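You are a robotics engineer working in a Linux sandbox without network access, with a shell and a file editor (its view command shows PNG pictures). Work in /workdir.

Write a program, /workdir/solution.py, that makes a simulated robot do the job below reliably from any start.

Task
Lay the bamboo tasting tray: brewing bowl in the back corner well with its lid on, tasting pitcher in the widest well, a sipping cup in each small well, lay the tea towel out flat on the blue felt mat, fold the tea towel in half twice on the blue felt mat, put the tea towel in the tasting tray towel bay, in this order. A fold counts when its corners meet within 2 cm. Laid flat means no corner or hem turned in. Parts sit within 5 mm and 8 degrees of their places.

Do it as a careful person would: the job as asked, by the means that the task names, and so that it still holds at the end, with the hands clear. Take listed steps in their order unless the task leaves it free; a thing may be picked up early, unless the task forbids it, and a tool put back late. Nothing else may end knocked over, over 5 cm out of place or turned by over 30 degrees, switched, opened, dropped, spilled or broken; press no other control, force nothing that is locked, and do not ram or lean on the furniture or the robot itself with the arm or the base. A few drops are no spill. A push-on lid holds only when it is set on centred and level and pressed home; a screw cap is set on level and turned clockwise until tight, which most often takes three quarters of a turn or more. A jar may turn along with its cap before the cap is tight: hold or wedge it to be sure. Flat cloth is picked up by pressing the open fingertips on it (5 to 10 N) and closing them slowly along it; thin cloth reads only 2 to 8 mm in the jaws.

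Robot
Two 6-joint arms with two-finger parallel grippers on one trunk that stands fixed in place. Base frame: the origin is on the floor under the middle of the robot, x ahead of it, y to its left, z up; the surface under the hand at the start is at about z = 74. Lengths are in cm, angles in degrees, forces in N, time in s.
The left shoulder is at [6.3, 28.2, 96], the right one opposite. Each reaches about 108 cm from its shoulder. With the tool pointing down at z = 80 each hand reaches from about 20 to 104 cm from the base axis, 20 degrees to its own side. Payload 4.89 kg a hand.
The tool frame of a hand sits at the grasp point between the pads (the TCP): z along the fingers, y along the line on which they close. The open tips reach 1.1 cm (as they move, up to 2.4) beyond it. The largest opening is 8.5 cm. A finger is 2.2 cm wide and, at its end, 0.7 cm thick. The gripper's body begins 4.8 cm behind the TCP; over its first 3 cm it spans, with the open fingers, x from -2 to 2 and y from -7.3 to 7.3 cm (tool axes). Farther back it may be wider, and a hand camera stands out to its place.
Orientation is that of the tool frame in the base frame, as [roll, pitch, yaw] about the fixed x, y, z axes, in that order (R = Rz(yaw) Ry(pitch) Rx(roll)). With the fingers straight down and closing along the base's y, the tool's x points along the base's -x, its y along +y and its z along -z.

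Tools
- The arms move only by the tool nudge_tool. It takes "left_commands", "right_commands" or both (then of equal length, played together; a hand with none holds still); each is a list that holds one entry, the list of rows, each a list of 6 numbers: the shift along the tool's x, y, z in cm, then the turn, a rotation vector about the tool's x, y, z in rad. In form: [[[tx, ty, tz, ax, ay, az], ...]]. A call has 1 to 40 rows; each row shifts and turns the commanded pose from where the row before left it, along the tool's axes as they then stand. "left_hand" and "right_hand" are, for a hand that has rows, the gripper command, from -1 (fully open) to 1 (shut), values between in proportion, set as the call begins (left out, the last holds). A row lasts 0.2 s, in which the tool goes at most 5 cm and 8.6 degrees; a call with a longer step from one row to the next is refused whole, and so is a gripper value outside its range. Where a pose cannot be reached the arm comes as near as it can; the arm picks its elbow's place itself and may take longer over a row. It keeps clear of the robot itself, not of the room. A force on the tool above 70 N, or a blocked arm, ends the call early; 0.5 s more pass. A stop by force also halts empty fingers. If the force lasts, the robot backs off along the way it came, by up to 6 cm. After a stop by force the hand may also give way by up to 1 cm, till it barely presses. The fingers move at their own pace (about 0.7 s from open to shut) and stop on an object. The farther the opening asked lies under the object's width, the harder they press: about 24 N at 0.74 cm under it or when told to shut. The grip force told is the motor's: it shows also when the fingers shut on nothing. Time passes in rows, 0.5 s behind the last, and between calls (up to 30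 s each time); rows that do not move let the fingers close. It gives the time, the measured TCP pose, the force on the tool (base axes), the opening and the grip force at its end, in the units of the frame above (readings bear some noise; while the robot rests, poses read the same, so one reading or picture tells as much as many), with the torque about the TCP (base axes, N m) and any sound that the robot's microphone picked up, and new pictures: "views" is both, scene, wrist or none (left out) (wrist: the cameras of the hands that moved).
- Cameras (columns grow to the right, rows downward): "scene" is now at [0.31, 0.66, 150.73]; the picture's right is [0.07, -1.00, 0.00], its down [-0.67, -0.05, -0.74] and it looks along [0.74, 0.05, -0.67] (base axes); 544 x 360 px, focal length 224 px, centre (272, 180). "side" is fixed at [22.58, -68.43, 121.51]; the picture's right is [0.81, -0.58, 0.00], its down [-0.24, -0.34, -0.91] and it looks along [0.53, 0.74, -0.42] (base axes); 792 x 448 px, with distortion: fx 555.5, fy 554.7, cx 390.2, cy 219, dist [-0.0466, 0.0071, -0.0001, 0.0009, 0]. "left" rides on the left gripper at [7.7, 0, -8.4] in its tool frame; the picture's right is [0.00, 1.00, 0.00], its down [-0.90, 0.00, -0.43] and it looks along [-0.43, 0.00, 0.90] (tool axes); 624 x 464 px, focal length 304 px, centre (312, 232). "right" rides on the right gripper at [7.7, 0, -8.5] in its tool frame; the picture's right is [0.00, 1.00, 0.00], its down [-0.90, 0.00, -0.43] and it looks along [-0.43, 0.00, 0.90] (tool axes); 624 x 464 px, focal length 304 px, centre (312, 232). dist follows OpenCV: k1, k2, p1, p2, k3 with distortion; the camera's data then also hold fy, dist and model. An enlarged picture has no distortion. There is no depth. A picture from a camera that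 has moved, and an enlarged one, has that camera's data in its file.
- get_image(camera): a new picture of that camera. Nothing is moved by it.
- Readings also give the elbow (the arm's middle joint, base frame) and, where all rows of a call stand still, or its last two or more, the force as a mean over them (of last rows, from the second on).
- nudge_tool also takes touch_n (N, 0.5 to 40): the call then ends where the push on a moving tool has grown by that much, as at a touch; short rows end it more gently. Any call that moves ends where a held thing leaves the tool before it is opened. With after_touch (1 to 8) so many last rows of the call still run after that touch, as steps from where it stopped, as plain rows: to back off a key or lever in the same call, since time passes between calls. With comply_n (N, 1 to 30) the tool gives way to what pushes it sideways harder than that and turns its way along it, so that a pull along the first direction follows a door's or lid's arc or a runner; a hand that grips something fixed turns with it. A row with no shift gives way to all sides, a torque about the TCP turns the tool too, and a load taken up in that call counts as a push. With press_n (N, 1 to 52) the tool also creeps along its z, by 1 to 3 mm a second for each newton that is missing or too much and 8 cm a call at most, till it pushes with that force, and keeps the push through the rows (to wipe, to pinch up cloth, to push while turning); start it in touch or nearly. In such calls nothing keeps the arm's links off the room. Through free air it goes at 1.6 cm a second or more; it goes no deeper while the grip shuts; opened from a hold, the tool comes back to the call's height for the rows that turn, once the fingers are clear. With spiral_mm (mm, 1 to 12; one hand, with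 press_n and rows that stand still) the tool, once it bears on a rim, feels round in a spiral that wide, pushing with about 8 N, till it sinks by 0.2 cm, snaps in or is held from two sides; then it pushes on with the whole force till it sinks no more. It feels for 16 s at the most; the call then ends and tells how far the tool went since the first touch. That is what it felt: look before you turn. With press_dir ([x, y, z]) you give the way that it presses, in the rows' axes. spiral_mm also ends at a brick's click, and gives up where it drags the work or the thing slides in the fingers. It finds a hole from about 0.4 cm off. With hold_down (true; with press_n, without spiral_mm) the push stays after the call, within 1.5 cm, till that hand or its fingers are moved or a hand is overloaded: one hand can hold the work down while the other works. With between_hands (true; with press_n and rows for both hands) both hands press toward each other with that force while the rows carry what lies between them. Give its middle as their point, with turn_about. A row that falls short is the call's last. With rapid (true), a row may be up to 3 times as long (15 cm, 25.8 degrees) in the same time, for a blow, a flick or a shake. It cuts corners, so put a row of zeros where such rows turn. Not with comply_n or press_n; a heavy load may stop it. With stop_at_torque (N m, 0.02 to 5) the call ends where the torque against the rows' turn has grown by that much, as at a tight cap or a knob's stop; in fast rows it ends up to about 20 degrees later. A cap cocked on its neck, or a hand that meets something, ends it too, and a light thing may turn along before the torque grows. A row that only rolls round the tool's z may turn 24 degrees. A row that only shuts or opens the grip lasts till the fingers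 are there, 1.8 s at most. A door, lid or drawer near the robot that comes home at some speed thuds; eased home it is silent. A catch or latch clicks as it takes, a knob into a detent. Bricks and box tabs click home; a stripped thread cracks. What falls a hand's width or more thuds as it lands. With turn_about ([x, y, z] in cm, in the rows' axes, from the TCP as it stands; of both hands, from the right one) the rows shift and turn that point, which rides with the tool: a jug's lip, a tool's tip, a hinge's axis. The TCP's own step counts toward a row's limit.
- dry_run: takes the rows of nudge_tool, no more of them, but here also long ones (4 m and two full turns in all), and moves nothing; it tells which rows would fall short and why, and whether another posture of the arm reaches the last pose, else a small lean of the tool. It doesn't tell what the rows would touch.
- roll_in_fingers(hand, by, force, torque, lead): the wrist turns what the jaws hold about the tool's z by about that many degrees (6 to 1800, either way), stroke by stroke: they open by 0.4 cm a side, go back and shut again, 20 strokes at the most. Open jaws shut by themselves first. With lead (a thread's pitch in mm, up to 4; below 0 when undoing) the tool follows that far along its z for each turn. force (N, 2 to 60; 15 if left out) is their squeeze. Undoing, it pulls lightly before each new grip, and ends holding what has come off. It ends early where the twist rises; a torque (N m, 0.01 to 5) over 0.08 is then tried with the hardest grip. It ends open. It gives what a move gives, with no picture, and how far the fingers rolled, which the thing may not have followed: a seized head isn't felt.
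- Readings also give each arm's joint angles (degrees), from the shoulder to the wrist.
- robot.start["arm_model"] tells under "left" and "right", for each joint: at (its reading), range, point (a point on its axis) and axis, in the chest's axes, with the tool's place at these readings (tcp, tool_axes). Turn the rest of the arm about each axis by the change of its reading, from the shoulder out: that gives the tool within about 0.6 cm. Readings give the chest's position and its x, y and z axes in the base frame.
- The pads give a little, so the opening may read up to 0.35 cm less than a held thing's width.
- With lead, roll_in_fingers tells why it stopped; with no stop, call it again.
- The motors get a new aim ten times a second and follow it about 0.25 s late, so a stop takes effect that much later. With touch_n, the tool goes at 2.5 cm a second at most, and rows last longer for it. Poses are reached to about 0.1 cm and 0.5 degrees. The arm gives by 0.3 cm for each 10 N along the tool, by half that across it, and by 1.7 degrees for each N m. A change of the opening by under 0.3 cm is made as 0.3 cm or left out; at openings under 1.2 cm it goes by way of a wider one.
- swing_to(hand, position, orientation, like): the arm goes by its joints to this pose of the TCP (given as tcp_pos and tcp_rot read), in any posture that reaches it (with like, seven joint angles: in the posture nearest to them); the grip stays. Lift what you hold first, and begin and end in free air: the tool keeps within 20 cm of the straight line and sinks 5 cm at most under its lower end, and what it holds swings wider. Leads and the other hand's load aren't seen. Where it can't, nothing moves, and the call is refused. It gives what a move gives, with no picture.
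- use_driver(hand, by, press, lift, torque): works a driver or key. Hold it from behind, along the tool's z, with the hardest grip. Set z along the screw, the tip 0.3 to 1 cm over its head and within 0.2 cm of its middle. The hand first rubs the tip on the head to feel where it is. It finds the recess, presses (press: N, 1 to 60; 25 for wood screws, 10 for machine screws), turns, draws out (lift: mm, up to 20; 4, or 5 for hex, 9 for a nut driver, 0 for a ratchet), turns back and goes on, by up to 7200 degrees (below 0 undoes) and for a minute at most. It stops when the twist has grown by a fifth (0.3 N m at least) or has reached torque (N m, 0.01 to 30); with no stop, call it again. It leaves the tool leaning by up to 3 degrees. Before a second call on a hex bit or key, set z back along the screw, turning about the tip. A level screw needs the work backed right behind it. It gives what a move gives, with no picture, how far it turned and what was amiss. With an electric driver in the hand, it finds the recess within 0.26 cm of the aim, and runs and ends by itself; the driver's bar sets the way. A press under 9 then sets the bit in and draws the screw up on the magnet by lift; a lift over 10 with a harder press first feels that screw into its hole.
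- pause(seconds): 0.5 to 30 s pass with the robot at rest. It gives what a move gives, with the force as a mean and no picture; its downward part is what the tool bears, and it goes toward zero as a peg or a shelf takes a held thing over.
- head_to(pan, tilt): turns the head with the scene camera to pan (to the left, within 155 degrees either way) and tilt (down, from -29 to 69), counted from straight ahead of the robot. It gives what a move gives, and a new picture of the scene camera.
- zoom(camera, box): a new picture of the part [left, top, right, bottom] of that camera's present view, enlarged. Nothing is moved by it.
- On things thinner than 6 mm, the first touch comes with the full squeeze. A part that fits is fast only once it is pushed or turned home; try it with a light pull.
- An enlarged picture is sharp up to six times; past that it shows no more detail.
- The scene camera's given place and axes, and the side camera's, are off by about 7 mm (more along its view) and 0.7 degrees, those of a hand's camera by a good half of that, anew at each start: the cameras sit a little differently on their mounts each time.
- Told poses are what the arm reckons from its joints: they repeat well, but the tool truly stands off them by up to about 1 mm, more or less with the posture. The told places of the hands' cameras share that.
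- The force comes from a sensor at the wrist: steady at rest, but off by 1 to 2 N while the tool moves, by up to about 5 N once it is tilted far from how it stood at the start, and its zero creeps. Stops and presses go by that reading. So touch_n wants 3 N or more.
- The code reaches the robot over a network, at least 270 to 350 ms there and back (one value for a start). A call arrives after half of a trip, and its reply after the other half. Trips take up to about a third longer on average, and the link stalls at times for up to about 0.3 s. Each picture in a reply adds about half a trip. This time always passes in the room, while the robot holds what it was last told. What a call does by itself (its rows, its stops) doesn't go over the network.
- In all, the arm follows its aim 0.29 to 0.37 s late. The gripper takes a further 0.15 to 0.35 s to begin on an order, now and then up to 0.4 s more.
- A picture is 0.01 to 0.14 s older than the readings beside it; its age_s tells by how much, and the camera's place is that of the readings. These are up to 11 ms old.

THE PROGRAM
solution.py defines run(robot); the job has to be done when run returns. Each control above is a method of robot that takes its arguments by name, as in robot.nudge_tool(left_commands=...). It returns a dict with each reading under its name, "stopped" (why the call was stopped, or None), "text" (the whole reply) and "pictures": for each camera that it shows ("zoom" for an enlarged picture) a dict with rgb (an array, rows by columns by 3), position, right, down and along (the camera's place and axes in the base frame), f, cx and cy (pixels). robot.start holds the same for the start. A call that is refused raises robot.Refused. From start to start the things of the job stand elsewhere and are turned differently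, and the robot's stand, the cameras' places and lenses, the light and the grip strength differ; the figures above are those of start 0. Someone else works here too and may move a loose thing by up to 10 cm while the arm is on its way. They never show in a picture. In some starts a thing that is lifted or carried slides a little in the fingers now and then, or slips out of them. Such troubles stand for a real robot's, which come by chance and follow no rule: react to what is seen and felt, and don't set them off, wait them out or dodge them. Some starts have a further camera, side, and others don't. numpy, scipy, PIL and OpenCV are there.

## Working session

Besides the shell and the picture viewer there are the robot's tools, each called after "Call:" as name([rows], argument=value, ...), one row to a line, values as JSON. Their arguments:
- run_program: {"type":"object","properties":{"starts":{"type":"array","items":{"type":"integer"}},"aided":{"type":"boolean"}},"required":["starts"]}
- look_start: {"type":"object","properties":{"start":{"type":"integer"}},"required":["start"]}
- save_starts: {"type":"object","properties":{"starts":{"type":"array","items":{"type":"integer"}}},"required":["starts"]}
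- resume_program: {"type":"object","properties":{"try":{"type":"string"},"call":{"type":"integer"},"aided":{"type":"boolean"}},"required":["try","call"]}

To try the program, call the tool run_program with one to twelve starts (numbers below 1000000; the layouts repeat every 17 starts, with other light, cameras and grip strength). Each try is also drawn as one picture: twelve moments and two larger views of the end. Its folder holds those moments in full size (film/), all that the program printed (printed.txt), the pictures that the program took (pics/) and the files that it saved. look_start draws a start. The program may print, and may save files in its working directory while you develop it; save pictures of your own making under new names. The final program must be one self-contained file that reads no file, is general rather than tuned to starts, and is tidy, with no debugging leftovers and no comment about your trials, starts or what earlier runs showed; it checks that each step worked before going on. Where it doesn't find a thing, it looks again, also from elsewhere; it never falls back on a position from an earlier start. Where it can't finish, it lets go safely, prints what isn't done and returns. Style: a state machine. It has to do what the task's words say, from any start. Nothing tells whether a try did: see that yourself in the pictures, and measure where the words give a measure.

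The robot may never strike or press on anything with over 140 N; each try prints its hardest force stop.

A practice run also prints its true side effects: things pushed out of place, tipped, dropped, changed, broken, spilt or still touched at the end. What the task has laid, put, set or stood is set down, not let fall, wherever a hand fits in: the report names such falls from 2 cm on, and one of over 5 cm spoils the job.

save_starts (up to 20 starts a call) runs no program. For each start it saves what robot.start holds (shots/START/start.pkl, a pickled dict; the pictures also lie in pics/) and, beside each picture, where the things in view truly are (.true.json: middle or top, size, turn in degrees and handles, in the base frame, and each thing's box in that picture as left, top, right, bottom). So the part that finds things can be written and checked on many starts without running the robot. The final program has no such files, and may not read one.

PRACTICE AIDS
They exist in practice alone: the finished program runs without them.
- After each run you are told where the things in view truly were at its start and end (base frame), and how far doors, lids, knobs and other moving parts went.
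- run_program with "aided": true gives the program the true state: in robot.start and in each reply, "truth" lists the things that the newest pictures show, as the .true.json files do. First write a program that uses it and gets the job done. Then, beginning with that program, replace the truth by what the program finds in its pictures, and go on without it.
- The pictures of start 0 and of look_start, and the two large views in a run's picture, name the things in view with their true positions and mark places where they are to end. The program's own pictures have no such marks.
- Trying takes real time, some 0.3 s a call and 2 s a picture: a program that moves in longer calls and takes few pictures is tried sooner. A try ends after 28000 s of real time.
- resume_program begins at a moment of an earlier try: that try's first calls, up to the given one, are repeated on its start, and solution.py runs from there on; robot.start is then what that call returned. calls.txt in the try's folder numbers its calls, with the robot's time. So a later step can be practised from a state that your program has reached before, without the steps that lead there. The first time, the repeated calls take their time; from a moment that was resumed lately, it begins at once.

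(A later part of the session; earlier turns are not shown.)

```bash
cd /workdir && cat src/p0*.py src/p1*.py
```

```text
"""Lay the bamboo tasting tray, then spread, fold and stow the tea towel.

Lengths are in cm, angles in degrees, places in the robot's base frame.
"""
from collections import Counter
from dataclasses import dataclass, replace
from functools import cached_property
from itertools import combinations, permutations, product

import cv2
import numpy as np
from scipy import ndimage
from scipy.optimize import least_squares
from scipy.spatial.transform import Rotation

HANDS = ("left", "right")
SIDE = {"left": 1.0, "right": -1.0}
UP = np.array([0.0, 0.0, 1.0])
FINGERS_DOWN = np.diag([-1.0, 1.0, -1.0])
TABLE_Z = 74.0
MAX_OPENING = 8.5
MAT_Z = TABLE_Z + 0.4
# The table top's extent about the middle of the mat, and how far the walls stand off it.
TABLE_FRONT, TABLE_BACK, TABLE_LEFT = -22.5, 32.5, 63.5
WALL_GAP = 1.7

# Colours as hue, spread of the hue and least saturation.
BLUE = (222, 25, 0.25)
BAMBOO = (36, 13, 0.28)
RED = (5, 17, 0.30)


class Trouble(Exception):
    """A step cannot be carried out."""


class Lost(Trouble):
    """The towel is not where it was looked for."""


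# ---------------------------------------------------------------- geometry

def unit(v):
    v = np.asarray(v, float)
    return v / max(np.linalg.norm(v), 1e-9)


def dist(a, b):
    return float(np.linalg.norm(np.asarray(a, float) - b))


def heading(v):
    return float(np.degrees(np.arctan2(v[1], v[0])))


def direction(angle):
    return np.array([np.cos(np.radians(angle)), np.sin(np.radians(angle))])


def wrap(angle, period=360.0):
    return (angle + period / 2) % period - period / 2


def lifted(xy, z):
    """Points of the plane, put at height z."""
    xy = np.asarray(xy, float)[..., :2]
    return np.concatenate([xy, np.broadcast_to(z, xy.shape[:-1])[..., None]], -1)


def turn(axis, angle):
    return Rotation.from_rotvec(unit(axis) * np.radians(angle)).as_matrix()


def tool_down(yaw=0.0, lean=0.0):
    """Fingers down and closing across the heading yaw; a positive lean points them along it."""
    return turn(UP, yaw) @ turn((0, -1, 0), lean) @ FINGERS_DOWN


def tip_reach(opening):
    """How far the fingertips stand beyond the TCP."""
    return 2.4 - 5.7 * (1 - np.sqrt(1 - ((opening / 2 - 0.55) / 5.7) ** 2))


def gripper_points(position, rotation, opening):
    """Points on the outside of the fingers, the gripper's body and the camera."""
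    tip, pad = tip_reach(opening), opening / 2
    profile = [(1.1, pad, tip), (1.1, pad + 0.7, tip), (1.1, pad + 0.9, tip - 1.5), (1.1, pad + 1.3, tip - 3),
               (1.6, pad + 2.8, tip - 4.5), (2.0, pad + 3.1, -4.8), (2.0, pad / 2, -4.8), (10.0, 2.2, -8.0)]
    local = [(x * across, y * side, z) for x, y, z in profile for across in (-1, 0, 1) for side in (-1, 1)
             if x < 5 or across > 0]
    return position + np.array(local) @ rotation.T


def beads(a, b, radius, count):
    """A capsule as rows of x, y, z, radius."""
    return np.column_stack([np.linspace(a, b, count), np.full(count, radius)])


def gap(first, second):
    """The least clearance between two sets of spheres."""
    apart = np.linalg.norm(first[:, None, :3] - second[None, :, :3], axis=-1)
    return float((apart - first[:, None, 3] - second[None, :, 3]).min())


@dataclass
class Rect:
    """A rectangle in the plane; size[0] runs along the heading yaw."""
    centre: np.ndarray
    yaw: float
    size: np.ndarray

    @classmethod
    def around(cls, points):
        """The smallest rectangle round the points, with its yaw within 45 degrees of straight ahead."""
        centre, size, angle = cv2.minAreaRect(np.asarray(points, np.float32))
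        yaw = wrap(angle, 90.0)
        return cls(np.array(centre), yaw, np.array(size if round((angle - yaw) / 90) % 2 == 0 else size[::-1]))

    @property
    def axes(self):
        return np.array([direction(self.yaw), direction(self.yaw + 90)])

    def at(self, *local):
        return self.centre + np.array(local) @ self.axes

    def local(self, points):
        return (np.asarray(points, float)[..., :2] - self.centre) @ self.axes.T

    def outside(self, points):
        """How far the points lie outside the rectangle; negative inside."""
        return (np.abs(self.local(points)) - self.size / 2).max(-1)




# ---------------------------------------------------------------- arms and cameras

class Arm:
    """Closed-form kinematics of one arm, in the elbow-up posture that it starts in."""

    def __init__(self, start, hand):
        model = start["arm_model"][hand]
        point, axis = np.array(model["point"]), np.array(model["axis"])
        self.base = point[0] + start["chest position"]
        self.side = SIDE[hand]
        across = axis[1]

        def in_plane(v):
            return np.linalg.norm(v - across * (v @ across))

        self.upper = in_plane(point[3] - point[1])
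        self.fore = in_plane(point[4] - point[3])
        self.offset = abs((point[5] - point[0]) @ across)
        self.wrist_link = abs((point[6] - point[5]) @ axis[5])
        self.tool_link = abs((model["tcp"] - point[5]) @ axis[6])

    def solve(self, position, rotation):
        """The joints' places for a tool pose, the reach left over and the wrist's roll."""
        wrist = position - self.tool_link * rotation[:, 2]
        flat = (wrist - self.base)[:2]
        swing = np.degrees(np.arcsin(min(1.0, self.offset / np.linalg.norm(flat))))
        ahead = lifted(direction(heading(flat) + self.side * swing), 0.0)
        left = np.cross(UP, ahead)
        link = unit(np.cross(rotation[:, 2], left))
        knuckle = wrist - self.wrist_link * link
        end = knuckle + self.side * self.offset * left
        span = dist(end, self.base)
        along = (span ** 2 + self.upper ** 2 - self.fore ** 2) / (2 * span)
        chord = unit(end - self.base)
        rise = np.sqrt(max(self.upper ** 2 - along ** 2, 0.0))
        return dict(wrist=wrist, knuckle=knuckle, end=end, outward=self.side * left,
                    elbow=self.base + along * chord + rise * np.cross(chord, left),
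                    spare=self.upper + self.fore - span,
                    roll=np.degrees(np.arctan2(rotation[:, 1] @ link, -rotation[:, 0] @ link)))

    def reaches(self, position, rotation):
        joints = self.solve(position, rotation)
        return joints["spare"] > 0.3 and abs(joints["roll"]) < 171

    def blendable(self, position, rotation):
        """A pose as place, yaw and lean, so that blends of two never wind the wrist past its stop."""
        *_, z, w = Rotation.from_matrix(rotation @ FINGERS_DOWN).as_quat()
        ahead = heading(position - self.base) + 10 * self.side
        yaw = ahead + wrap(np.degrees(2 * np.arctan2(z, w)) - ahead)
        lean = Rotation.from_matrix(turn(UP, -yaw) @ rotation @ FINGERS_DOWN).as_rotvec()
        return np.r_[position, np.radians(yaw), lean[:2]]

    @staticmethod
    def unblended(numbers):
        spin = Rotation.from_rotvec(numbers[3] * UP) * Rotation.from_rotvec([*numbers[4:], 0.0])
        return numbers[:3], spin.as_matrix() @ FINGERS_DOWN

    def spheres(self, position, rotation):
        """The forearm, the wrist, the gripper's body and the camera."""
        j = self.solve(position, rotation)
        link = unit(j["wrist"] - j["knuckle"])

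        def on_tool(*local):
            return position + rotation @ local

        return np.vstack([
            beads(j["elbow"], j["elbow"] - 14 * j["outward"], 5.8, 3),
            beads(j["elbow"], j["end"], 4.2, 9),
            beads(j["end"] + 2 * j["outward"], j["knuckle"], 4.2, 5),
            beads(j["knuckle"] - 2 * link, j["wrist"], 4.2, 4),
            beads(j["wrist"] - 2 * rotation[:, 2], on_tool(0, 0, -11), 4.3, 5),
            beads(on_tool(0, -4.5, -6), on_tool(0, 4.5, -6), 2.6, 4),
            beads(on_tool(8, 0, -9.5), on_tool(8, 0, -9.5), 3.0, 1)])


def white_balance(rgb):
    """Gains that make the pale, bright parts of a picture grey."""
    colours = rgb[::4, ::4].reshape(-1, 3) + 1.0
    pale = colours[colours.min(1) > 0.68 * colours.max(1)]
    if len(pale) < 200:
        return np.ones(3)
    pale = pale[pale.sum(1) >= np.percentile(pale.sum(1), 60)]
    return 1 / np.median(pale / pale.mean(1, keepdims=True), 0)


@dataclass
class View:
    """A picture with the pose and the lens of its camera."""
    rgb: np.ndarray
    position: np.ndarray
    axes: np.ndarray
    focal: float
    centre: np.ndarray
    clear: np.ndarray

    @classmethod
    def of(cls, picture, gains):
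        axes = np.column_stack([picture["right"], picture["down"], picture["along"]])
        rgb = (picture["rgb"] * gains / 255).astype(np.float32)
        return cls(rgb, np.array(picture["position"], float), Rotation.from_matrix(axes).as_matrix(),
                   picture["f"], np.array([picture["cx"], picture["cy"]]), np.ones(rgb.shape[:2], np.float32))

    def without(self, points):
        """The same picture with the body that these points span marked as hiding what lies behind it."""
        hull = cv2.convexHull(np.clip(self.project(points), -9999, 9999).astype(np.int32))
        return replace(self, clear=cv2.fillConvexPoly(self.clear.copy(), hull, 0.0))

    def without_fingers(self, position, rotation, opening=MAX_OPENING):
        tip, pad, view = tip_reach(opening), opening / 2, self
        boxes = [((-2.0, 2.0), (-7.6, 7.6), (-6.5, -4.7))]
        for side in (-1, 1):
            boxes.append(((-1.35, 1.35), (side * (pad - 0.2), side * (pad + 1.0)), (-3.5, tip + 0.25)))
            boxes.append(((-1.7, 1.7), (side * (pad - 0.5), side * (pad + 3.3)), (-5.0, tip - 4.1)))
        for box in boxes:
            view = view.without(position + np.array(list(product(*box))) @ rotation.T)
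        return view

    @cached_property
    def hsv(self):
        return cv2.cvtColor(cv2.GaussianBlur(self.rgb, (0, 0), 0.8), cv2.COLOR_RGB2HSV)

    def coloured(self, colour):
        """1 where the picture shows that colour, else 0."""
        hue, spread, saturation = colour
        return ((np.abs(wrap(self.hsv[..., 0] - hue)) < spread) & (self.hsv[..., 1] > saturation)
                & (self.hsv[..., 2] > 0.07)).astype(np.float32)

    def shifted(self, error):
        """The same picture with a mounting error (cm and rad, in the camera's axes) taken out."""
        return replace(self, position=self.position + self.axes @ error[:3],
                       axes=self.axes @ Rotation.from_rotvec(error[3:6]).as_matrix())

    def project(self, points):
        local = (np.asarray(points, float) - self.position) @ self.axes
        return self.centre + self.focal * local[..., :2] / np.maximum(local[..., 2:], 1e-3)

    def rays(self, pixels):
        return lifted((np.asarray(pixels, float) - self.centre) / self.focal, 1.0) @ self.axes.T

    def on_plane(self, pixels, z):
        rays = self.rays(pixels)
        return (self.position + rays * (z - self.position[2]) / rays[..., 2:])[..., :2]

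    def sample(self, image, points, outside=0.0):
        """The values of an image of this view's size at a 2-D array of points."""
        uv = np.clip(self.project(points) - 0.5, -9, 9999).astype(np.float32)
        return cv2.remap(image, uv[..., 0], uv[..., 1], cv2.INTER_LINEAR,
                         borderMode=cv2.BORDER_CONSTANT, borderValue=(outside,) * 3)


class Body:
    """The robot's controls in terms of poses in the base frame. A path is a list of (position, rotation)."""

    def __init__(self, robot):
        self.robot = robot
        self.state = robot.start
        self.arm = {hand: Arm(robot.start, hand) for hand in HANDS}
        self.camera_error = {hand: np.zeros(6) for hand in HANDS}
        self.gains = {name: white_balance(picture["rgb"]) for name, picture in robot.start["pictures"].items()}
        self.walls = np.full(2, np.inf)

    def position(self, hand):
        return np.array(self.state[hand + "_tcp_pos"], float)

    def rotation(self, hand):
        return Rotation.from_euler("xyz", self.state[hand + "_tcp_rot"], degrees=True).as_matrix()

    def pose(self, hand):
        return self.position(hand), self.rotation(hand)

    def opening(self, hand):
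        return self.state[hand + "_grip_width"]

    def squeeze(self, hand):
        return self.state[hand + "_finger_force"]

    def force(self, hand):
        return np.array(self.state.get(hand + "_mean force", self.state[hand + "_ft_force"]), float)

    def look(self, hand):
        picture = self.robot.get_image(camera=hand)["pictures"][hand]
        view = View.of(picture, self.gains[hand]).shifted(self.camera_error[hand])
        return view.without_fingers(*self.pose(hand), self.opening(hand))

    def overview(self, pan=0):
        return View.of(self.robot.head_to(pan=pan, tilt=45)["pictures"]["scene"], self.gains["scene"])

    def room(self, poses):
        """The least clearance of the arms from the walls and from each other; negative if out of reach."""
        if not all(self.arm[hand].reaches(*pose) for hand, pose in poses.items()):
            return -9.0
        balls = {hand: self.arm[hand].spheres(*poses.get(hand, self.pose(hand))) for hand in HANDS}
        return min(gap(*balls.values()), *((self.walls - balls[hand][:, :2] - balls[hand][:, 3:]).min()
                                           for hand in poses))

    def steps(self, paths, step=4.5, start=None):
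        """The poses, row by row, that take the hands along their paths in step with each other."""
        now = {hand: self.arm[hand].blendable(*(start[hand] if start else self.pose(hand))) for hand in paths}
        steps = []
        for goals in zip(*paths.values()):
            ends = {hand: self.arm[hand].blendable(*goal) for hand, goal in zip(paths, goals)}
            legs = [ends[hand] - now[hand] for hand in paths]
            count = max(max(np.linalg.norm(leg[:3]) / step, (abs(leg[3]) + np.linalg.norm(leg[4:])) / 0.148)
                        for leg in legs)
            for share in np.linspace(0, 1, int(count) + 2)[1:]:
                steps.append({hand: Arm.unblended(now[hand] + share * leg) for hand, leg in zip(paths, legs)})
            now = ends
        return steps

    def is_free(self, paths, start=None):
        return all(self.room(poses) > 0.3 for poses in self.steps(paths, start=start))

    def rows(self, paths, step):
        """Each hand's steps along its path as shifts and turns in the tool's axes."""
        rows = {hand: [] for hand in paths}
        last = {hand: self.pose(hand) for hand in paths}
        for poses in self.steps(paths, step):
            for hand, (position, rotation) in poses.items():
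                before, axes = last[hand]
                rows[hand].append([*((position - before) @ axes).tolist(),
                                   *Rotation.from_matrix(axes.T @ rotation).as_rotvec().tolist()])
            last = poses
        return rows

    def allows(self, paths):
        """Whether the robot itself finds a short way within its joints' ranges and clear of its own body."""
        call = {hand + "_commands": [part] for hand, part in self.rows(paths, 3.0).items()}
        return self.is_free(paths) and "fall short" not in self.robot.dry_run(**call)["text"]

    def move(self, paths, step=4.5, opening=None, settle=0, **options):
        """Follow the paths; gives the reason if the hands did not get to their ends."""
        rows = {hand: part + [[0.0] * 6] * settle for hand, part in self.rows(paths, step).items()}
        last = {hand: path[-1] if path else self.pose(hand) for hand, path in paths.items()}
        for first in range(0, len(next(iter(rows.values()))), 40):
            call = {hand + "_commands": [part[first:first + 40]] for hand, part in rows.items()}
            if opening is not None and first == 0:
                call.update({hand + "_hand": float(1 - 2 * opening / MAX_OPENING) for hand in rows})
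            self.state = self.robot.nudge_tool(**call, **options)
            if self.state["stopped"]:
                return self.state["stopped"]
        if "press_n" not in options and any(
                dist(self.position(hand), position) > 1.0 or np.trace(self.rotation(hand).T @ rotation) < 2.99
                for hand, (position, rotation) in last.items()):
            return "the arm fell short"
        return None

    def go(self, paths, **options):
        """A move through free air, which has to be possible and to arrive."""
        if not self.is_free(paths):
            raise Trouble("no free way for the arm")
        reason = self.move(paths, **options)
        if reason:
            raise Trouble(reason)

    def travel(self, hand, pose, **options):
        """Go to a pose above the table, by way of open space where the straight way is not free."""
        here, base = self.pose(hand), self.arm[hand].base
        z = max(here[0][2], pose[0][2], TABLE_Z + 20)
        ways = [[pose]]
        for hub in (lifted(base[:2] + 72 * unit((pose[0] - base)[:2]), z), np.array([68.0, 24.0 * SIDE[hand], z])):
            ways += [[(hub, here[1]), (hub, pose[1]), pose], [(hub, tool_down()), (hub, pose[1]), pose]]
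        self.go({hand: next((way for way in ways if self.is_free({hand: way})), ways[0])}, **options)

    def travel_both(self, poses, **options):
        """Both hands go to poses above the table: together if they can, else one makes way for the other."""
        if self.is_free({hand: [pose] for hand, pose in poses.items()}):
            return self.go({hand: [pose] for hand, pose in poses.items()}, **options)
        for hand in sorted(HANDS, key=lambda hand: -SIDE[hand] * self.position(hand)[1]):
            self.travel(hand, (np.array([64.0, 40.0 * SIDE[hand], TABLE_Z + 28]), tool_down()), **options)
        for hand, pose in poses.items():
            self.travel(hand, pose, **options)

    def hold(self, hands, rows=1, **options):
        """Rows that stand still, for working the fingers or pressing."""
        return self.move({hand: [] for hand in hands}, settle=rows, **options)

    def shift(self, hands, by, **options):
        return self.move({hand: [(self.position(hand) + by, self.rotation(hand))] for hand in hands}, **options)
```

```bash
cd /workdir && cat src/p2*.py src/p3*.py src/p4*.py
```

```text
# ---------------------------------------------------------------- the mat and the cameras

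def largest(mask):
    """The largest connected part of a mask."""
    labels, count = ndimage.label(mask)
    return labels == 1 + np.argmax(np.bincount(labels.ravel(), minlength=2)[1:]) if count else labels > 0


def mat_outline(view):
    """Pixels on the mat's edge, where it borders on the bare table."""
    mat = ndimage.binary_fill_holes(largest(ndimage.binary_opening(view.coloured(BLUE) * view.clear > 0, iterations=2)))
    if mat.sum() < 2000:
        return np.zeros((0, 2))
    light = cv2.GaussianBlur(view.rgb[..., 0], (0, 0), 0.8)
    dark, bright = ndimage.minimum_filter(light, 9), ndimage.maximum_filter(light, 9)
    rim = ndimage.binary_dilation(mat, iterations=3) & ~ndimage.binary_erosion(mat, iterations=3)
    hidden = (view.clear == 0) | (view.coloured(RED) + view.coloured(BAMBOO) > 0)
    rim &= (bright > 1.6 * dark) & ~ndimage.binary_dilation(hidden, iterations=5, border_value=1)
    level = light - (dark + bright) / 2
    points = []
    for step in np.eye(2, dtype=int):
        following = np.roll(level, -step[::-1], (0, 1))
        rows, columns = np.nonzero(rim & (level * following < 0))
        share = level[rows, columns] / (level - following)[rows, columns]
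        points.append(np.column_stack([columns, rows]) + 0.5 + share[:, None] * step)
    return np.vstack(points)


def calibrate(views, near):
    """A camera's mounting error and the mat, from the mat's outline in views with different headings."""
    outlines = [mat_outline(view)[::3] for view in views]
    guess = rough_place(views, BLUE, MAT_Z, Rect(near, 0.0, np.full(2, 60.0)), 7.0)
    if guess is None or min(map(len, outlines)) < 50:
        return None

    def misses(p):
        """The outline's distances from the rectangle, as angles of view."""
        mat = Rect(p[6:8], p[8], p[9:])
        moved = [view.shifted(p) for view in views]
        return np.concatenate([mat.outside(view.on_plane(pixels, MAT_Z)) / (view.position[2] - MAT_Z)
                               for view, pixels in zip(moved, outlines)])

    def cost(p, tolerance):
        fit = tolerance * np.tanh(misses(p) / tolerance)
        return np.r_[fit / 0.0007 * np.sqrt(8 * len(views) / len(fit)), p[:3] / 0.5, p[3:6] / 0.007]

    p = np.r_[np.zeros(6), guess.centre, guess.yaw, guess.size]
    for tolerance in (0.03, 0.01, 0.003):
        p = least_squares(cost, p, args=(tolerance,), x_scale="jac").x
    if np.percentile(np.abs(misses(p)), 60) > 0.003:
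        return None
    return p[:6], Rect(p[6:8], p[8], p[9:])


# ---------------------------------------------------------------- the tray and the tea things

@dataclass(frozen=True)
class Kind:
    """A round tea thing: its circular edges as (radius, height), and where the pads take it."""
    name: str
    count: int
    radius: float
    height: float
    edges: tuple
    grip_width: float
    bite: float
    blue: bool = False


BOWL = Kind("brewing bowl", 1, 3.2, 4.8, ((3.2, 4.8), (2.97, 4.8)), 6.35, 2.0)
LID = Kind("lid", 1, 3.25, 2.58, ((3.23, 0.72), (1.02, 2.58), (0.82, 2.58)), 2.0, 0.82)
PITCHER = Kind("tasting pitcher", 1, 2.6, 4.8, ((2.51, 4.8), (2.2, 4.8)), 5.0, 2.2)
CUP = Kind("sipping cup", 2, 2.4, 2.75, ((2.36, 2.65), (2.06, 2.7)), 4.75, 1.7, blue=True)
KINDS = (BOWL, LID, PITCHER, CUP)

TRAY_SIZE = np.array([21.6, 35.6])
TRAY_WALL = 0.6
RIM_Z, DECK_Z, WELL_Z, BAY_Z = TABLE_Z + 2.2, TABLE_Z + 1.8, TABLE_Z + 1.3, TABLE_Z + 0.6
DECK_EDGE = 3.5
LID_SEAT = 4.2
LEAST_SCORE = 0.29
LEAST_SAMENESS = 0.4
HOVER = 10.0
# The wells in the tray's axes, in the order in which they are filled, with their radii.
WELLS = ((BOWL, (5.0, 13.5), 2.15), (PITCHER, (5.0, 6.8), 2.6), (CUP, (-5.0, 13.5), 1.85), (CUP, (-5.0, 6.8), 1.85))


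@dataclass
class Thing:
    kind: Kind
    foot: np.ndarray
    score: float = 1.0

    @property
    def top(self):
        return self.foot[2] + self.kind.height

    @property
    def rim(self):
        return lifted(self.foot[:2] + self.kind.radius * direction(np.arange(0, 360, 15)).T, self.top)

    def clearance(self, points):
        return float(np.maximum(np.linalg.norm(points[:, :2] - self.foot[:2], axis=1) - self.kind.radius,
                                points[:, 2] - self.top).min())


class Patch:
    """A horizontal grid onto which pictures are laid; its first index runs along x."""

    def __init__(self, centre, half, step):
        self.step = step
        count = 2 * np.round(np.broadcast_to(half, 2) / step).astype(int) + 1
        self.low = np.asarray(centre, float)[:2] - step * (count // 2)
        self.points = self.place(np.moveaxis(np.indices(count), 0, -1))
        self.known_edges = {}

    def place(self, index):
        return self.low + self.step * np.asarray(index, float)

    def seen(self, view, image, z):
        return view.sample(image, lifted(self.points, z))

    def edges(self, views, z):
        """Edges at height z, summed over the views: their doubled angles as complex numbers, and the views' count."""
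        if z in self.known_edges:
            return self.known_edges[z]
        field, count = 0, 0
        for view in views:
            image = cv2.GaussianBlur(self.seen(view, view.rgb, z), (0, 0), 0.06 / self.step)
            slope = (cv2.Sobel(image, -1, 0, 1) + 1j * cv2.Sobel(image, -1, 1, 0)) / (8 * self.step)
            strongest = cv2.dilate((np.abs(slope) ** 2).mean(-1), np.ones((2 * round(0.12 / self.step) + 1,) * 2))
            faint = 0.25 * (image.mean(-1) + 0.1)
            clear = cv2.erode(self.seen(view, view.clear, z), np.ones((7, 7)))
            field = field + clear * (slope ** 2).mean(-1) / (strongest + faint ** 2)
            count = count + clear
        self.known_edges[z] = field, count
        return field, count

    def ring_fit(self, edges, radius):
        """For every centre, how well the edges follow a circle of that radius, from -1 to 1."""
        offset = Patch((0, 0), radius + 2 * self.step, self.step).points @ (1, 1j)
        ring = np.maximum(1 - np.abs(np.abs(offset) - radius) / self.step, 0)
        ring /= ring.sum()
        spokes = ring * np.exp(2j * np.angle(offset))
        field, count = edges
        fit = correlate(field.real, spokes.real) + correlate(field.imag, spokes.imag)
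        return fit / np.maximum(correlate(count, ring), 0.7)

    def peak(self, field):
        """The place of a field's highest value, between the grid's points."""
        index = np.array(np.unravel_index(np.argmax(field), field.shape))
        around = np.pad(field, 1, mode="edge")[index[0]:index[0] + 3, index[1]:index[1] + 3]
        lines = np.array([around[:, 1], around[1]])
        return self.place(index + (lines[:, 2] - lines[:, 0]) / (2 * lines @ (-1, 2, -1) + 1e-6))


def correlate(field, kernel):
    return cv2.filter2D(field.astype(np.float32), -1, kernel, borderType=cv2.BORDER_CONSTANT)


def likeness(patch, views, kind, foot_z):
    """For every place of the patch, how much the pictures look like that thing standing there."""
    weights = np.sqrt([radius for radius, _ in kind.edges])
    fit = np.average([patch.ring_fit(patch.edges(views, foot_z + height), radius)
                      for radius, height in kind.edges], 0, weights)
    radius, height = kind.edges[0]
    right, count = 0, 0
    for view in views:
        colour = view.coloured(BLUE) if kind.blue else (view.hsv[..., 1] < 0.22).astype(np.float32)
        right = right + patch.seen(view, colour * view.clear, foot_z + height)
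        count = count + patch.seen(view, view.clear, foot_z + height)
    disc = (np.linalg.norm(Patch((0, 0), radius, patch.step).points, axis=-1) < radius).astype(np.float32)
    return fit * np.clip(correlate(right, disc) / (0.6 * correlate(count, disc) + 1), 0, 1)


def locate(views, kind, foot, reach):
    """The best match for a thing of this kind within reach of a place."""
    patch = Patch(foot, reach + kind.radius + 0.5, 0.06)
    field = likeness(patch, views, kind, foot[2]) * (np.abs(patch.points - foot[:2]).max(-1) <= reach)
    return Thing(kind, lifted(patch.peak(field), foot[2]), float(field.max()))


def find_things(views, area, tray, mat):
    """The tea things that stand upright in an area, on the table, the mat or the tray."""
    table = Patch(area.centre, area.size / 2, 0.12)
    deck, bay = (Patch(tray.at(0, middle), 13.0, 0.12) for middle in (10.5, -6.8))
    floors = [(table, TABLE_Z, tray.outside(table.points) > 1, KINDS),
              (deck, WELL_Z, tray.outside(deck.points) < 0, KINDS),
              (deck, WELL_Z + LID_SEAT, tray.outside(deck.points) < 0, [LID]),
              (bay, BAY_Z, bay_of(tray).outside(bay.points) < 0, KINDS)]
    matches = []
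    for patch, z, where, kinds in floors:
        for kind in kinds:
            field = likeness(patch, views, kind, z) * where
            for xy in patch.place(np.argwhere((field > 0.2) & (field == ndimage.maximum_filter(field, 25)))):
                matches.append(locate(views, kind, lifted(xy, MAT_Z if mat.outside(xy) < 0 else z), 0.5))
    things = []
    for match in sorted(matches, key=lambda thing: -thing.score):
        if (match.score > LEAST_SCORE and sum(thing.kind is match.kind for thing in things) < match.kind.count
                and all(dist(thing.foot[:2], match.foot[:2]) > 4.2 or stacked(thing, match) for thing in things)):
            things.append(match)
    return things


def spout_heading(views, pitcher):
    """The heading in which the bright rim bulges outward."""
    angles = np.arange(0.0, 360.0, 2.0)
    points = lifted(pitcher.foot[:2] + np.multiply.outer([2.25, 2.62, 2.95], direction(angles).T), pitcher.top)
    bulge = sum((view.sample(view.rgb, points).mean(-1).T @ (-0.7, 1, -0.3)) * view.sample(view.clear, points).min(0)
                for view in views)
    return angles[np.argmax(ndimage.gaussian_filter1d(bulge, 3, mode="wrap"))]


def sameness(before, after, thing):
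    """How alike a held thing looks in two pictures of the hand's camera; it falls if the thing slides."""
    inside = before.clear - before.without(thing.rim).clear
    details = [np.tanh(cv2.Laplacian(cv2.GaussianBlur(np.log(view.rgb.mean(-1) + 0.05), (0, 0), 2.0), -1) / 0.005)
               for view in (before, after)]
    return np.corrcoef(*(detail[inside > 0] for detail in details))[0, 1]


def bay_of(tray):
    near = TRAY_WALL - TRAY_SIZE[1] / 2
    return Rect(tray.at(0, (near + DECK_EDGE) / 2), tray.yaw,
                np.array([TRAY_SIZE[0] - 2 * TRAY_WALL, DECK_EDGE - near]))


def tray_clearance(tray, points):
    beside = np.maximum(tray.outside(points), -bay_of(tray).outside(points))
    return float(np.maximum(beside, points[:, 2] - RIM_Z + 0.6).min())


def stacked(first, second):
    return {first.kind, second.kind} == {BOWL, LID} and abs(first.foot[2] - second.foot[2]) > LID_SEAT - 1


def tray_edges():
    """Points on the tray's edges in its own axes, with the edges' normals, by height."""
    def outline(half):
        along = np.linspace(-0.95, 0.95, 24)
        return [(point * half, normal) for side in (-1, 1) for t in along
                for point, normal in ((np.array([side, t]), 0.0), (np.array([t, side]), 90.0))]

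    deck = [(np.add(centre, radius * direction(angle)), angle)
            for _, centre, radius in WELLS for angle in range(0, 360, 15)]
    deck += [(np.array([x, DECK_EDGE]), 90.0) for x in np.linspace(-9, 9, 24)]
    return {RIM_Z: outline(TRAY_SIZE / 2) + outline(TRAY_SIZE / 2 - TRAY_WALL), DECK_Z: deck}


def rough_place(views, colour, z, area, narrowest):
    """The rectangle round the largest stretch of a colour in an area, leaving out narrow parts."""
    patch = Patch(area.centre, area.size / 2, 0.4)
    votes = sum(patch.seen(view, view.coloured(colour) * view.clear, z) for view in views)
    count = sum(patch.seen(view, view.clear, z) for view in views)
    brush = np.ones((round(narrowest / patch.step),) * 2)
    mask = largest(ndimage.binary_opening(ndimage.binary_closing(votes > 0.5 * count + 0.01), brush))
    return Rect.around(patch.points[mask]) if mask.sum() * patch.step ** 2 > 150 else None


def fit_tray(views, guess, reach):
    """The tray's pose that suits the pictures' edges best near a guess, and how well it does."""
    patch = Patch(guess.centre, 21 + reach, 0.08)
    layers = [(patch.edges(views, z), np.array([point for point, _ in model]) @ (1, 1j),
               np.radians([normal for _, normal in model])) for z, model in tray_edges().items()]

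    def fit(poses):
        spin = np.exp(1j * np.radians(poses[:, 2:]))
        total = seen = 0
        for (field, count), points, normals in layers:
            at = points * spin + (poses[:, :2] @ (1, 1j))[:, None]
            index = np.round((np.dstack([at.real, at.imag]) - patch.low) / patch.step).astype(int)
            index = tuple(np.clip(index, 0, len(field) - 1).transpose(2, 0, 1))
            total = total + (field[index] * np.exp(-2j * normals) / spin ** 2).real.sum(1)
            seen = seen + count[index].sum(1)
        return total / np.maximum(seen, 40)

    best = np.r_[guess.centre, guess.yaw]
    for span, steps in ((reach, round(reach / 0.14)), (0.2, 5)):
        line = np.linspace(-span, span, 2 * steps + 1)
        poses = best + np.array(list(product(line, line, 3 * line)))
        scores = np.concatenate([fit(part) for part in np.array_split(poses, 1 + len(poses) // 2000)])
        best = poses[np.argmax(scores)]
    return Rect(best[:2], best[2], TRAY_SIZE), scores.max()


def find_tray(views, area, last_seen):
    """The tray, with the deck at the end that its second axis points to."""
    if last_seen is not None:
        tray, score = fit_tray(views, last_seen, 0.45)
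        if score > 1.3 * LEAST_SCORE:
            return tray
    rough = rough_place(views, BAMBOO, RIM_Z, area, 1.2)
    if rough is None:
        return None
    yaw = rough.yaw + (90 if rough.size[0] > rough.size[1] else 0)
    tray, score = max((fit_tray(views, Rect(rough.centre, yaw + flip, TRAY_SIZE), 1.4) for flip in (0, 180)),
                      key=lambda result: result[1])
    return tray if score > LEAST_SCORE else None


# ---------------------------------------------------------------- taking and setting down tea things

@dataclass
class Grip:
    """How the tool stands to a thing's foot: its yaw, and its lean about the closing line."""
    kind: Kind
    yaw: float
    lean: float

    @property
    def opening(self):
        return min(self.kind.grip_width + 1.8, MAX_OPENING)

    def pose(self, foot):
        """The pads' lowest corner goes the thing's bite below its top; a steep lean stops short, to reach far."""
        rotation = tool_down(self.yaw, self.lean)
        sine, cosine = np.sin(np.radians(self.lean)), np.cos(np.radians(self.lean))
        aside = 0.7 * sine
        depth = (self.kind.bite - (1.1 - abs(aside)) * abs(sine)) / cosine
        short = 0.09 * (self.kind.bite - 0.8) * max(abs(self.lean) - 30, 0) * unit(lifted(rotation[:, 2], 0.0))
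        top = foot + self.kind.height * UP - short
        return top + rotation @ (-aside, 0, depth - tip_reach(self.kind.grip_width)), rotation


def raised(pose, by):
    return pose[0] + by * UP, pose[1]


class Table:
    """What is known of the things on the table, and the planning of grips among them."""

    def __init__(self, body, mat):
        self.body, self.mat = body, mat
        self.tray = None
        self.things = []

    def clearance(self, points, but):
        return min([tray_clearance(self.tray, points), points[:, 2].min() - TABLE_Z + 0.5]
                   + [thing.clearance(points) for thing in self.things if not any(thing is other for other in but)])

    def grip_cost(self, grip, foot, but):
        """Infinite where the arm cannot come down on the place; else lower the more room it has."""
        pose = grip.pose(foot)
        arm_room = min(self.body.room({"left": raised(pose, by)}) for by in (0.0, HOVER))
        if arm_room < 0.8:
            return np.inf
        finger_room = min(self.clearance(gripper_points(*pose, opening), but)
                          for opening in (grip.opening, grip.kind.grip_width))
        if finger_room < 0.15:
            return np.inf
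        return 60 * max(1.0 - finger_room, 0) + 10 * max(2.5 - arm_room, 0) + 0.02 * abs(grip.yaw + 60)

    def best_release(self, grip, goal, but, turn_by):
        """The cost and the grip for setting a held thing down, turned by the wanted angle if it can be."""
        wanted = grip.yaw + (turn_by or 0.0)
        options = [replace(grip, yaw=wrap(wanted + more)) for more in range(0, 360, 15)]
        return min(((self.grip_cost(option, goal, but)
                     + abs(wrap(option.yaw - wanted)) * (0.02 if turn_by is None else 2.0), option)
                    for option in options), key=lambda pair: pair[0])

    def plan_grip(self, thing, goal, but, turn_by):
        """The grip that suits both the thing's place and its goal best, with as little lean as may be."""
        best, least = None, np.inf
        for lean in sorted(range(-45, 46, 5), key=abs):
            lean_cost = abs(lean) * (1.0 if thing.kind is LID else 0.4)
            if lean_cost > least:
                break
            grips = [Grip(thing.kind, yaw, lean) for yaw in range(-180, 180, 15 if lean < 45 else 5)]
            for cost, grip in sorted(((self.grip_cost(grip, thing.foot, [thing]) + lean_cost, grip)
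                                      for grip in grips), key=lambda pair: pair[0])[:1 if turn_by is None else 8]:
                if cost < least:
                    cost += self.best_release(grip, goal, but, turn_by)[0]
                    best, least = (grip, cost) if cost < least else (best, least)
        return best

    def free_spot(self, thing):
        """The nearest level place for the thing that has room all round and lies within easy reach."""
        spots = Patch(self.mat.centre + (0, 20), 26.0, 1.0).points.reshape(-1, 2)
        good = ((np.abs(self.mat.outside(spots)) > 4) & (self.tray.outside(spots) > 7)
                & (spots[:, 0] > self.mat.centre[0] - 10) & (spots[:, 1] < self.mat.centre[1] + 45)
                & (np.linalg.norm(spots - self.body.arm["left"].base[:2], axis=1) < 93))
        for other in self.things:
            good &= np.linalg.norm(spots - other.foot[:2], axis=1) > 9
        spot = min(spots[good], key=lambda spot: dist(spot, thing.foot[:2]))
        return lifted(spot, MAT_Z if self.mat.outside(spot) < 0 else TABLE_Z)

    def carry_path(self, grip, foot, release, goal, but):
        """The lowest way from foot to above goal that is clear even if the thing slides down the fingers."""
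        along = lifted(goal - foot, 0.0)
        share = max(0.5, 1 - 9 / max(np.linalg.norm(along), 1))
        yaws = [np.degrees(self.body.arm["left"].blendable(*end)[3]) for end in (grip.pose(foot), release.pose(goal))]
        between = replace(grip, yaw=np.interp(share, (0, 1), yaws))
        outline = lifted(grip.kind.radius * direction(np.arange(0, 360, 30)).T, 0.9 - grip.kind.bite)
        offset = grip.pose(np.zeros(3))
        lowest = max(RIM_Z + 0.2 + grip.kind.bite, foot[2] + 1.5)
        for low, detour in product(lowest + np.arange(10), (0, -7, 7, -14, 14)):
            via, high = foot + share * along + detour * np.cross(UP, unit(along)), max(low, goal[2] + 1.5)
            path = [grip.pose(lifted(foot, low)), *(between.pose(lifted(via, z)) for z in sorted({low, high})),
                    release.pose(lifted(goal, high))]
            poses = [step["left"] for step in self.body.steps({"left": path[1:]}, 1.5, {"left": path[0]})]
            points = np.vstack([np.vstack([gripper_points(position, rotation, grip.kind.grip_width),
                                           position - rotation @ offset[1].T @ offset[0] + outline])
                                for position, rotation in poses])
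            at_ends = [self.clearance(np.vstack([gripper_points(*pose, grip.kind.grip_width), place + outline]), but)
                       for pose, place in ((path[0], lifted(foot, low)), (path[-1], lifted(goal, high)))]
            if (self.clearance(points, but) > max(min(1.2, min(at_ends) - 0.1), 0.1)
                    and self.body.is_free({"left": path[1:]}, {"left": path[0]})):
                return path
        raise Trouble(f"no way to carry the {grip.kind.name}")
```

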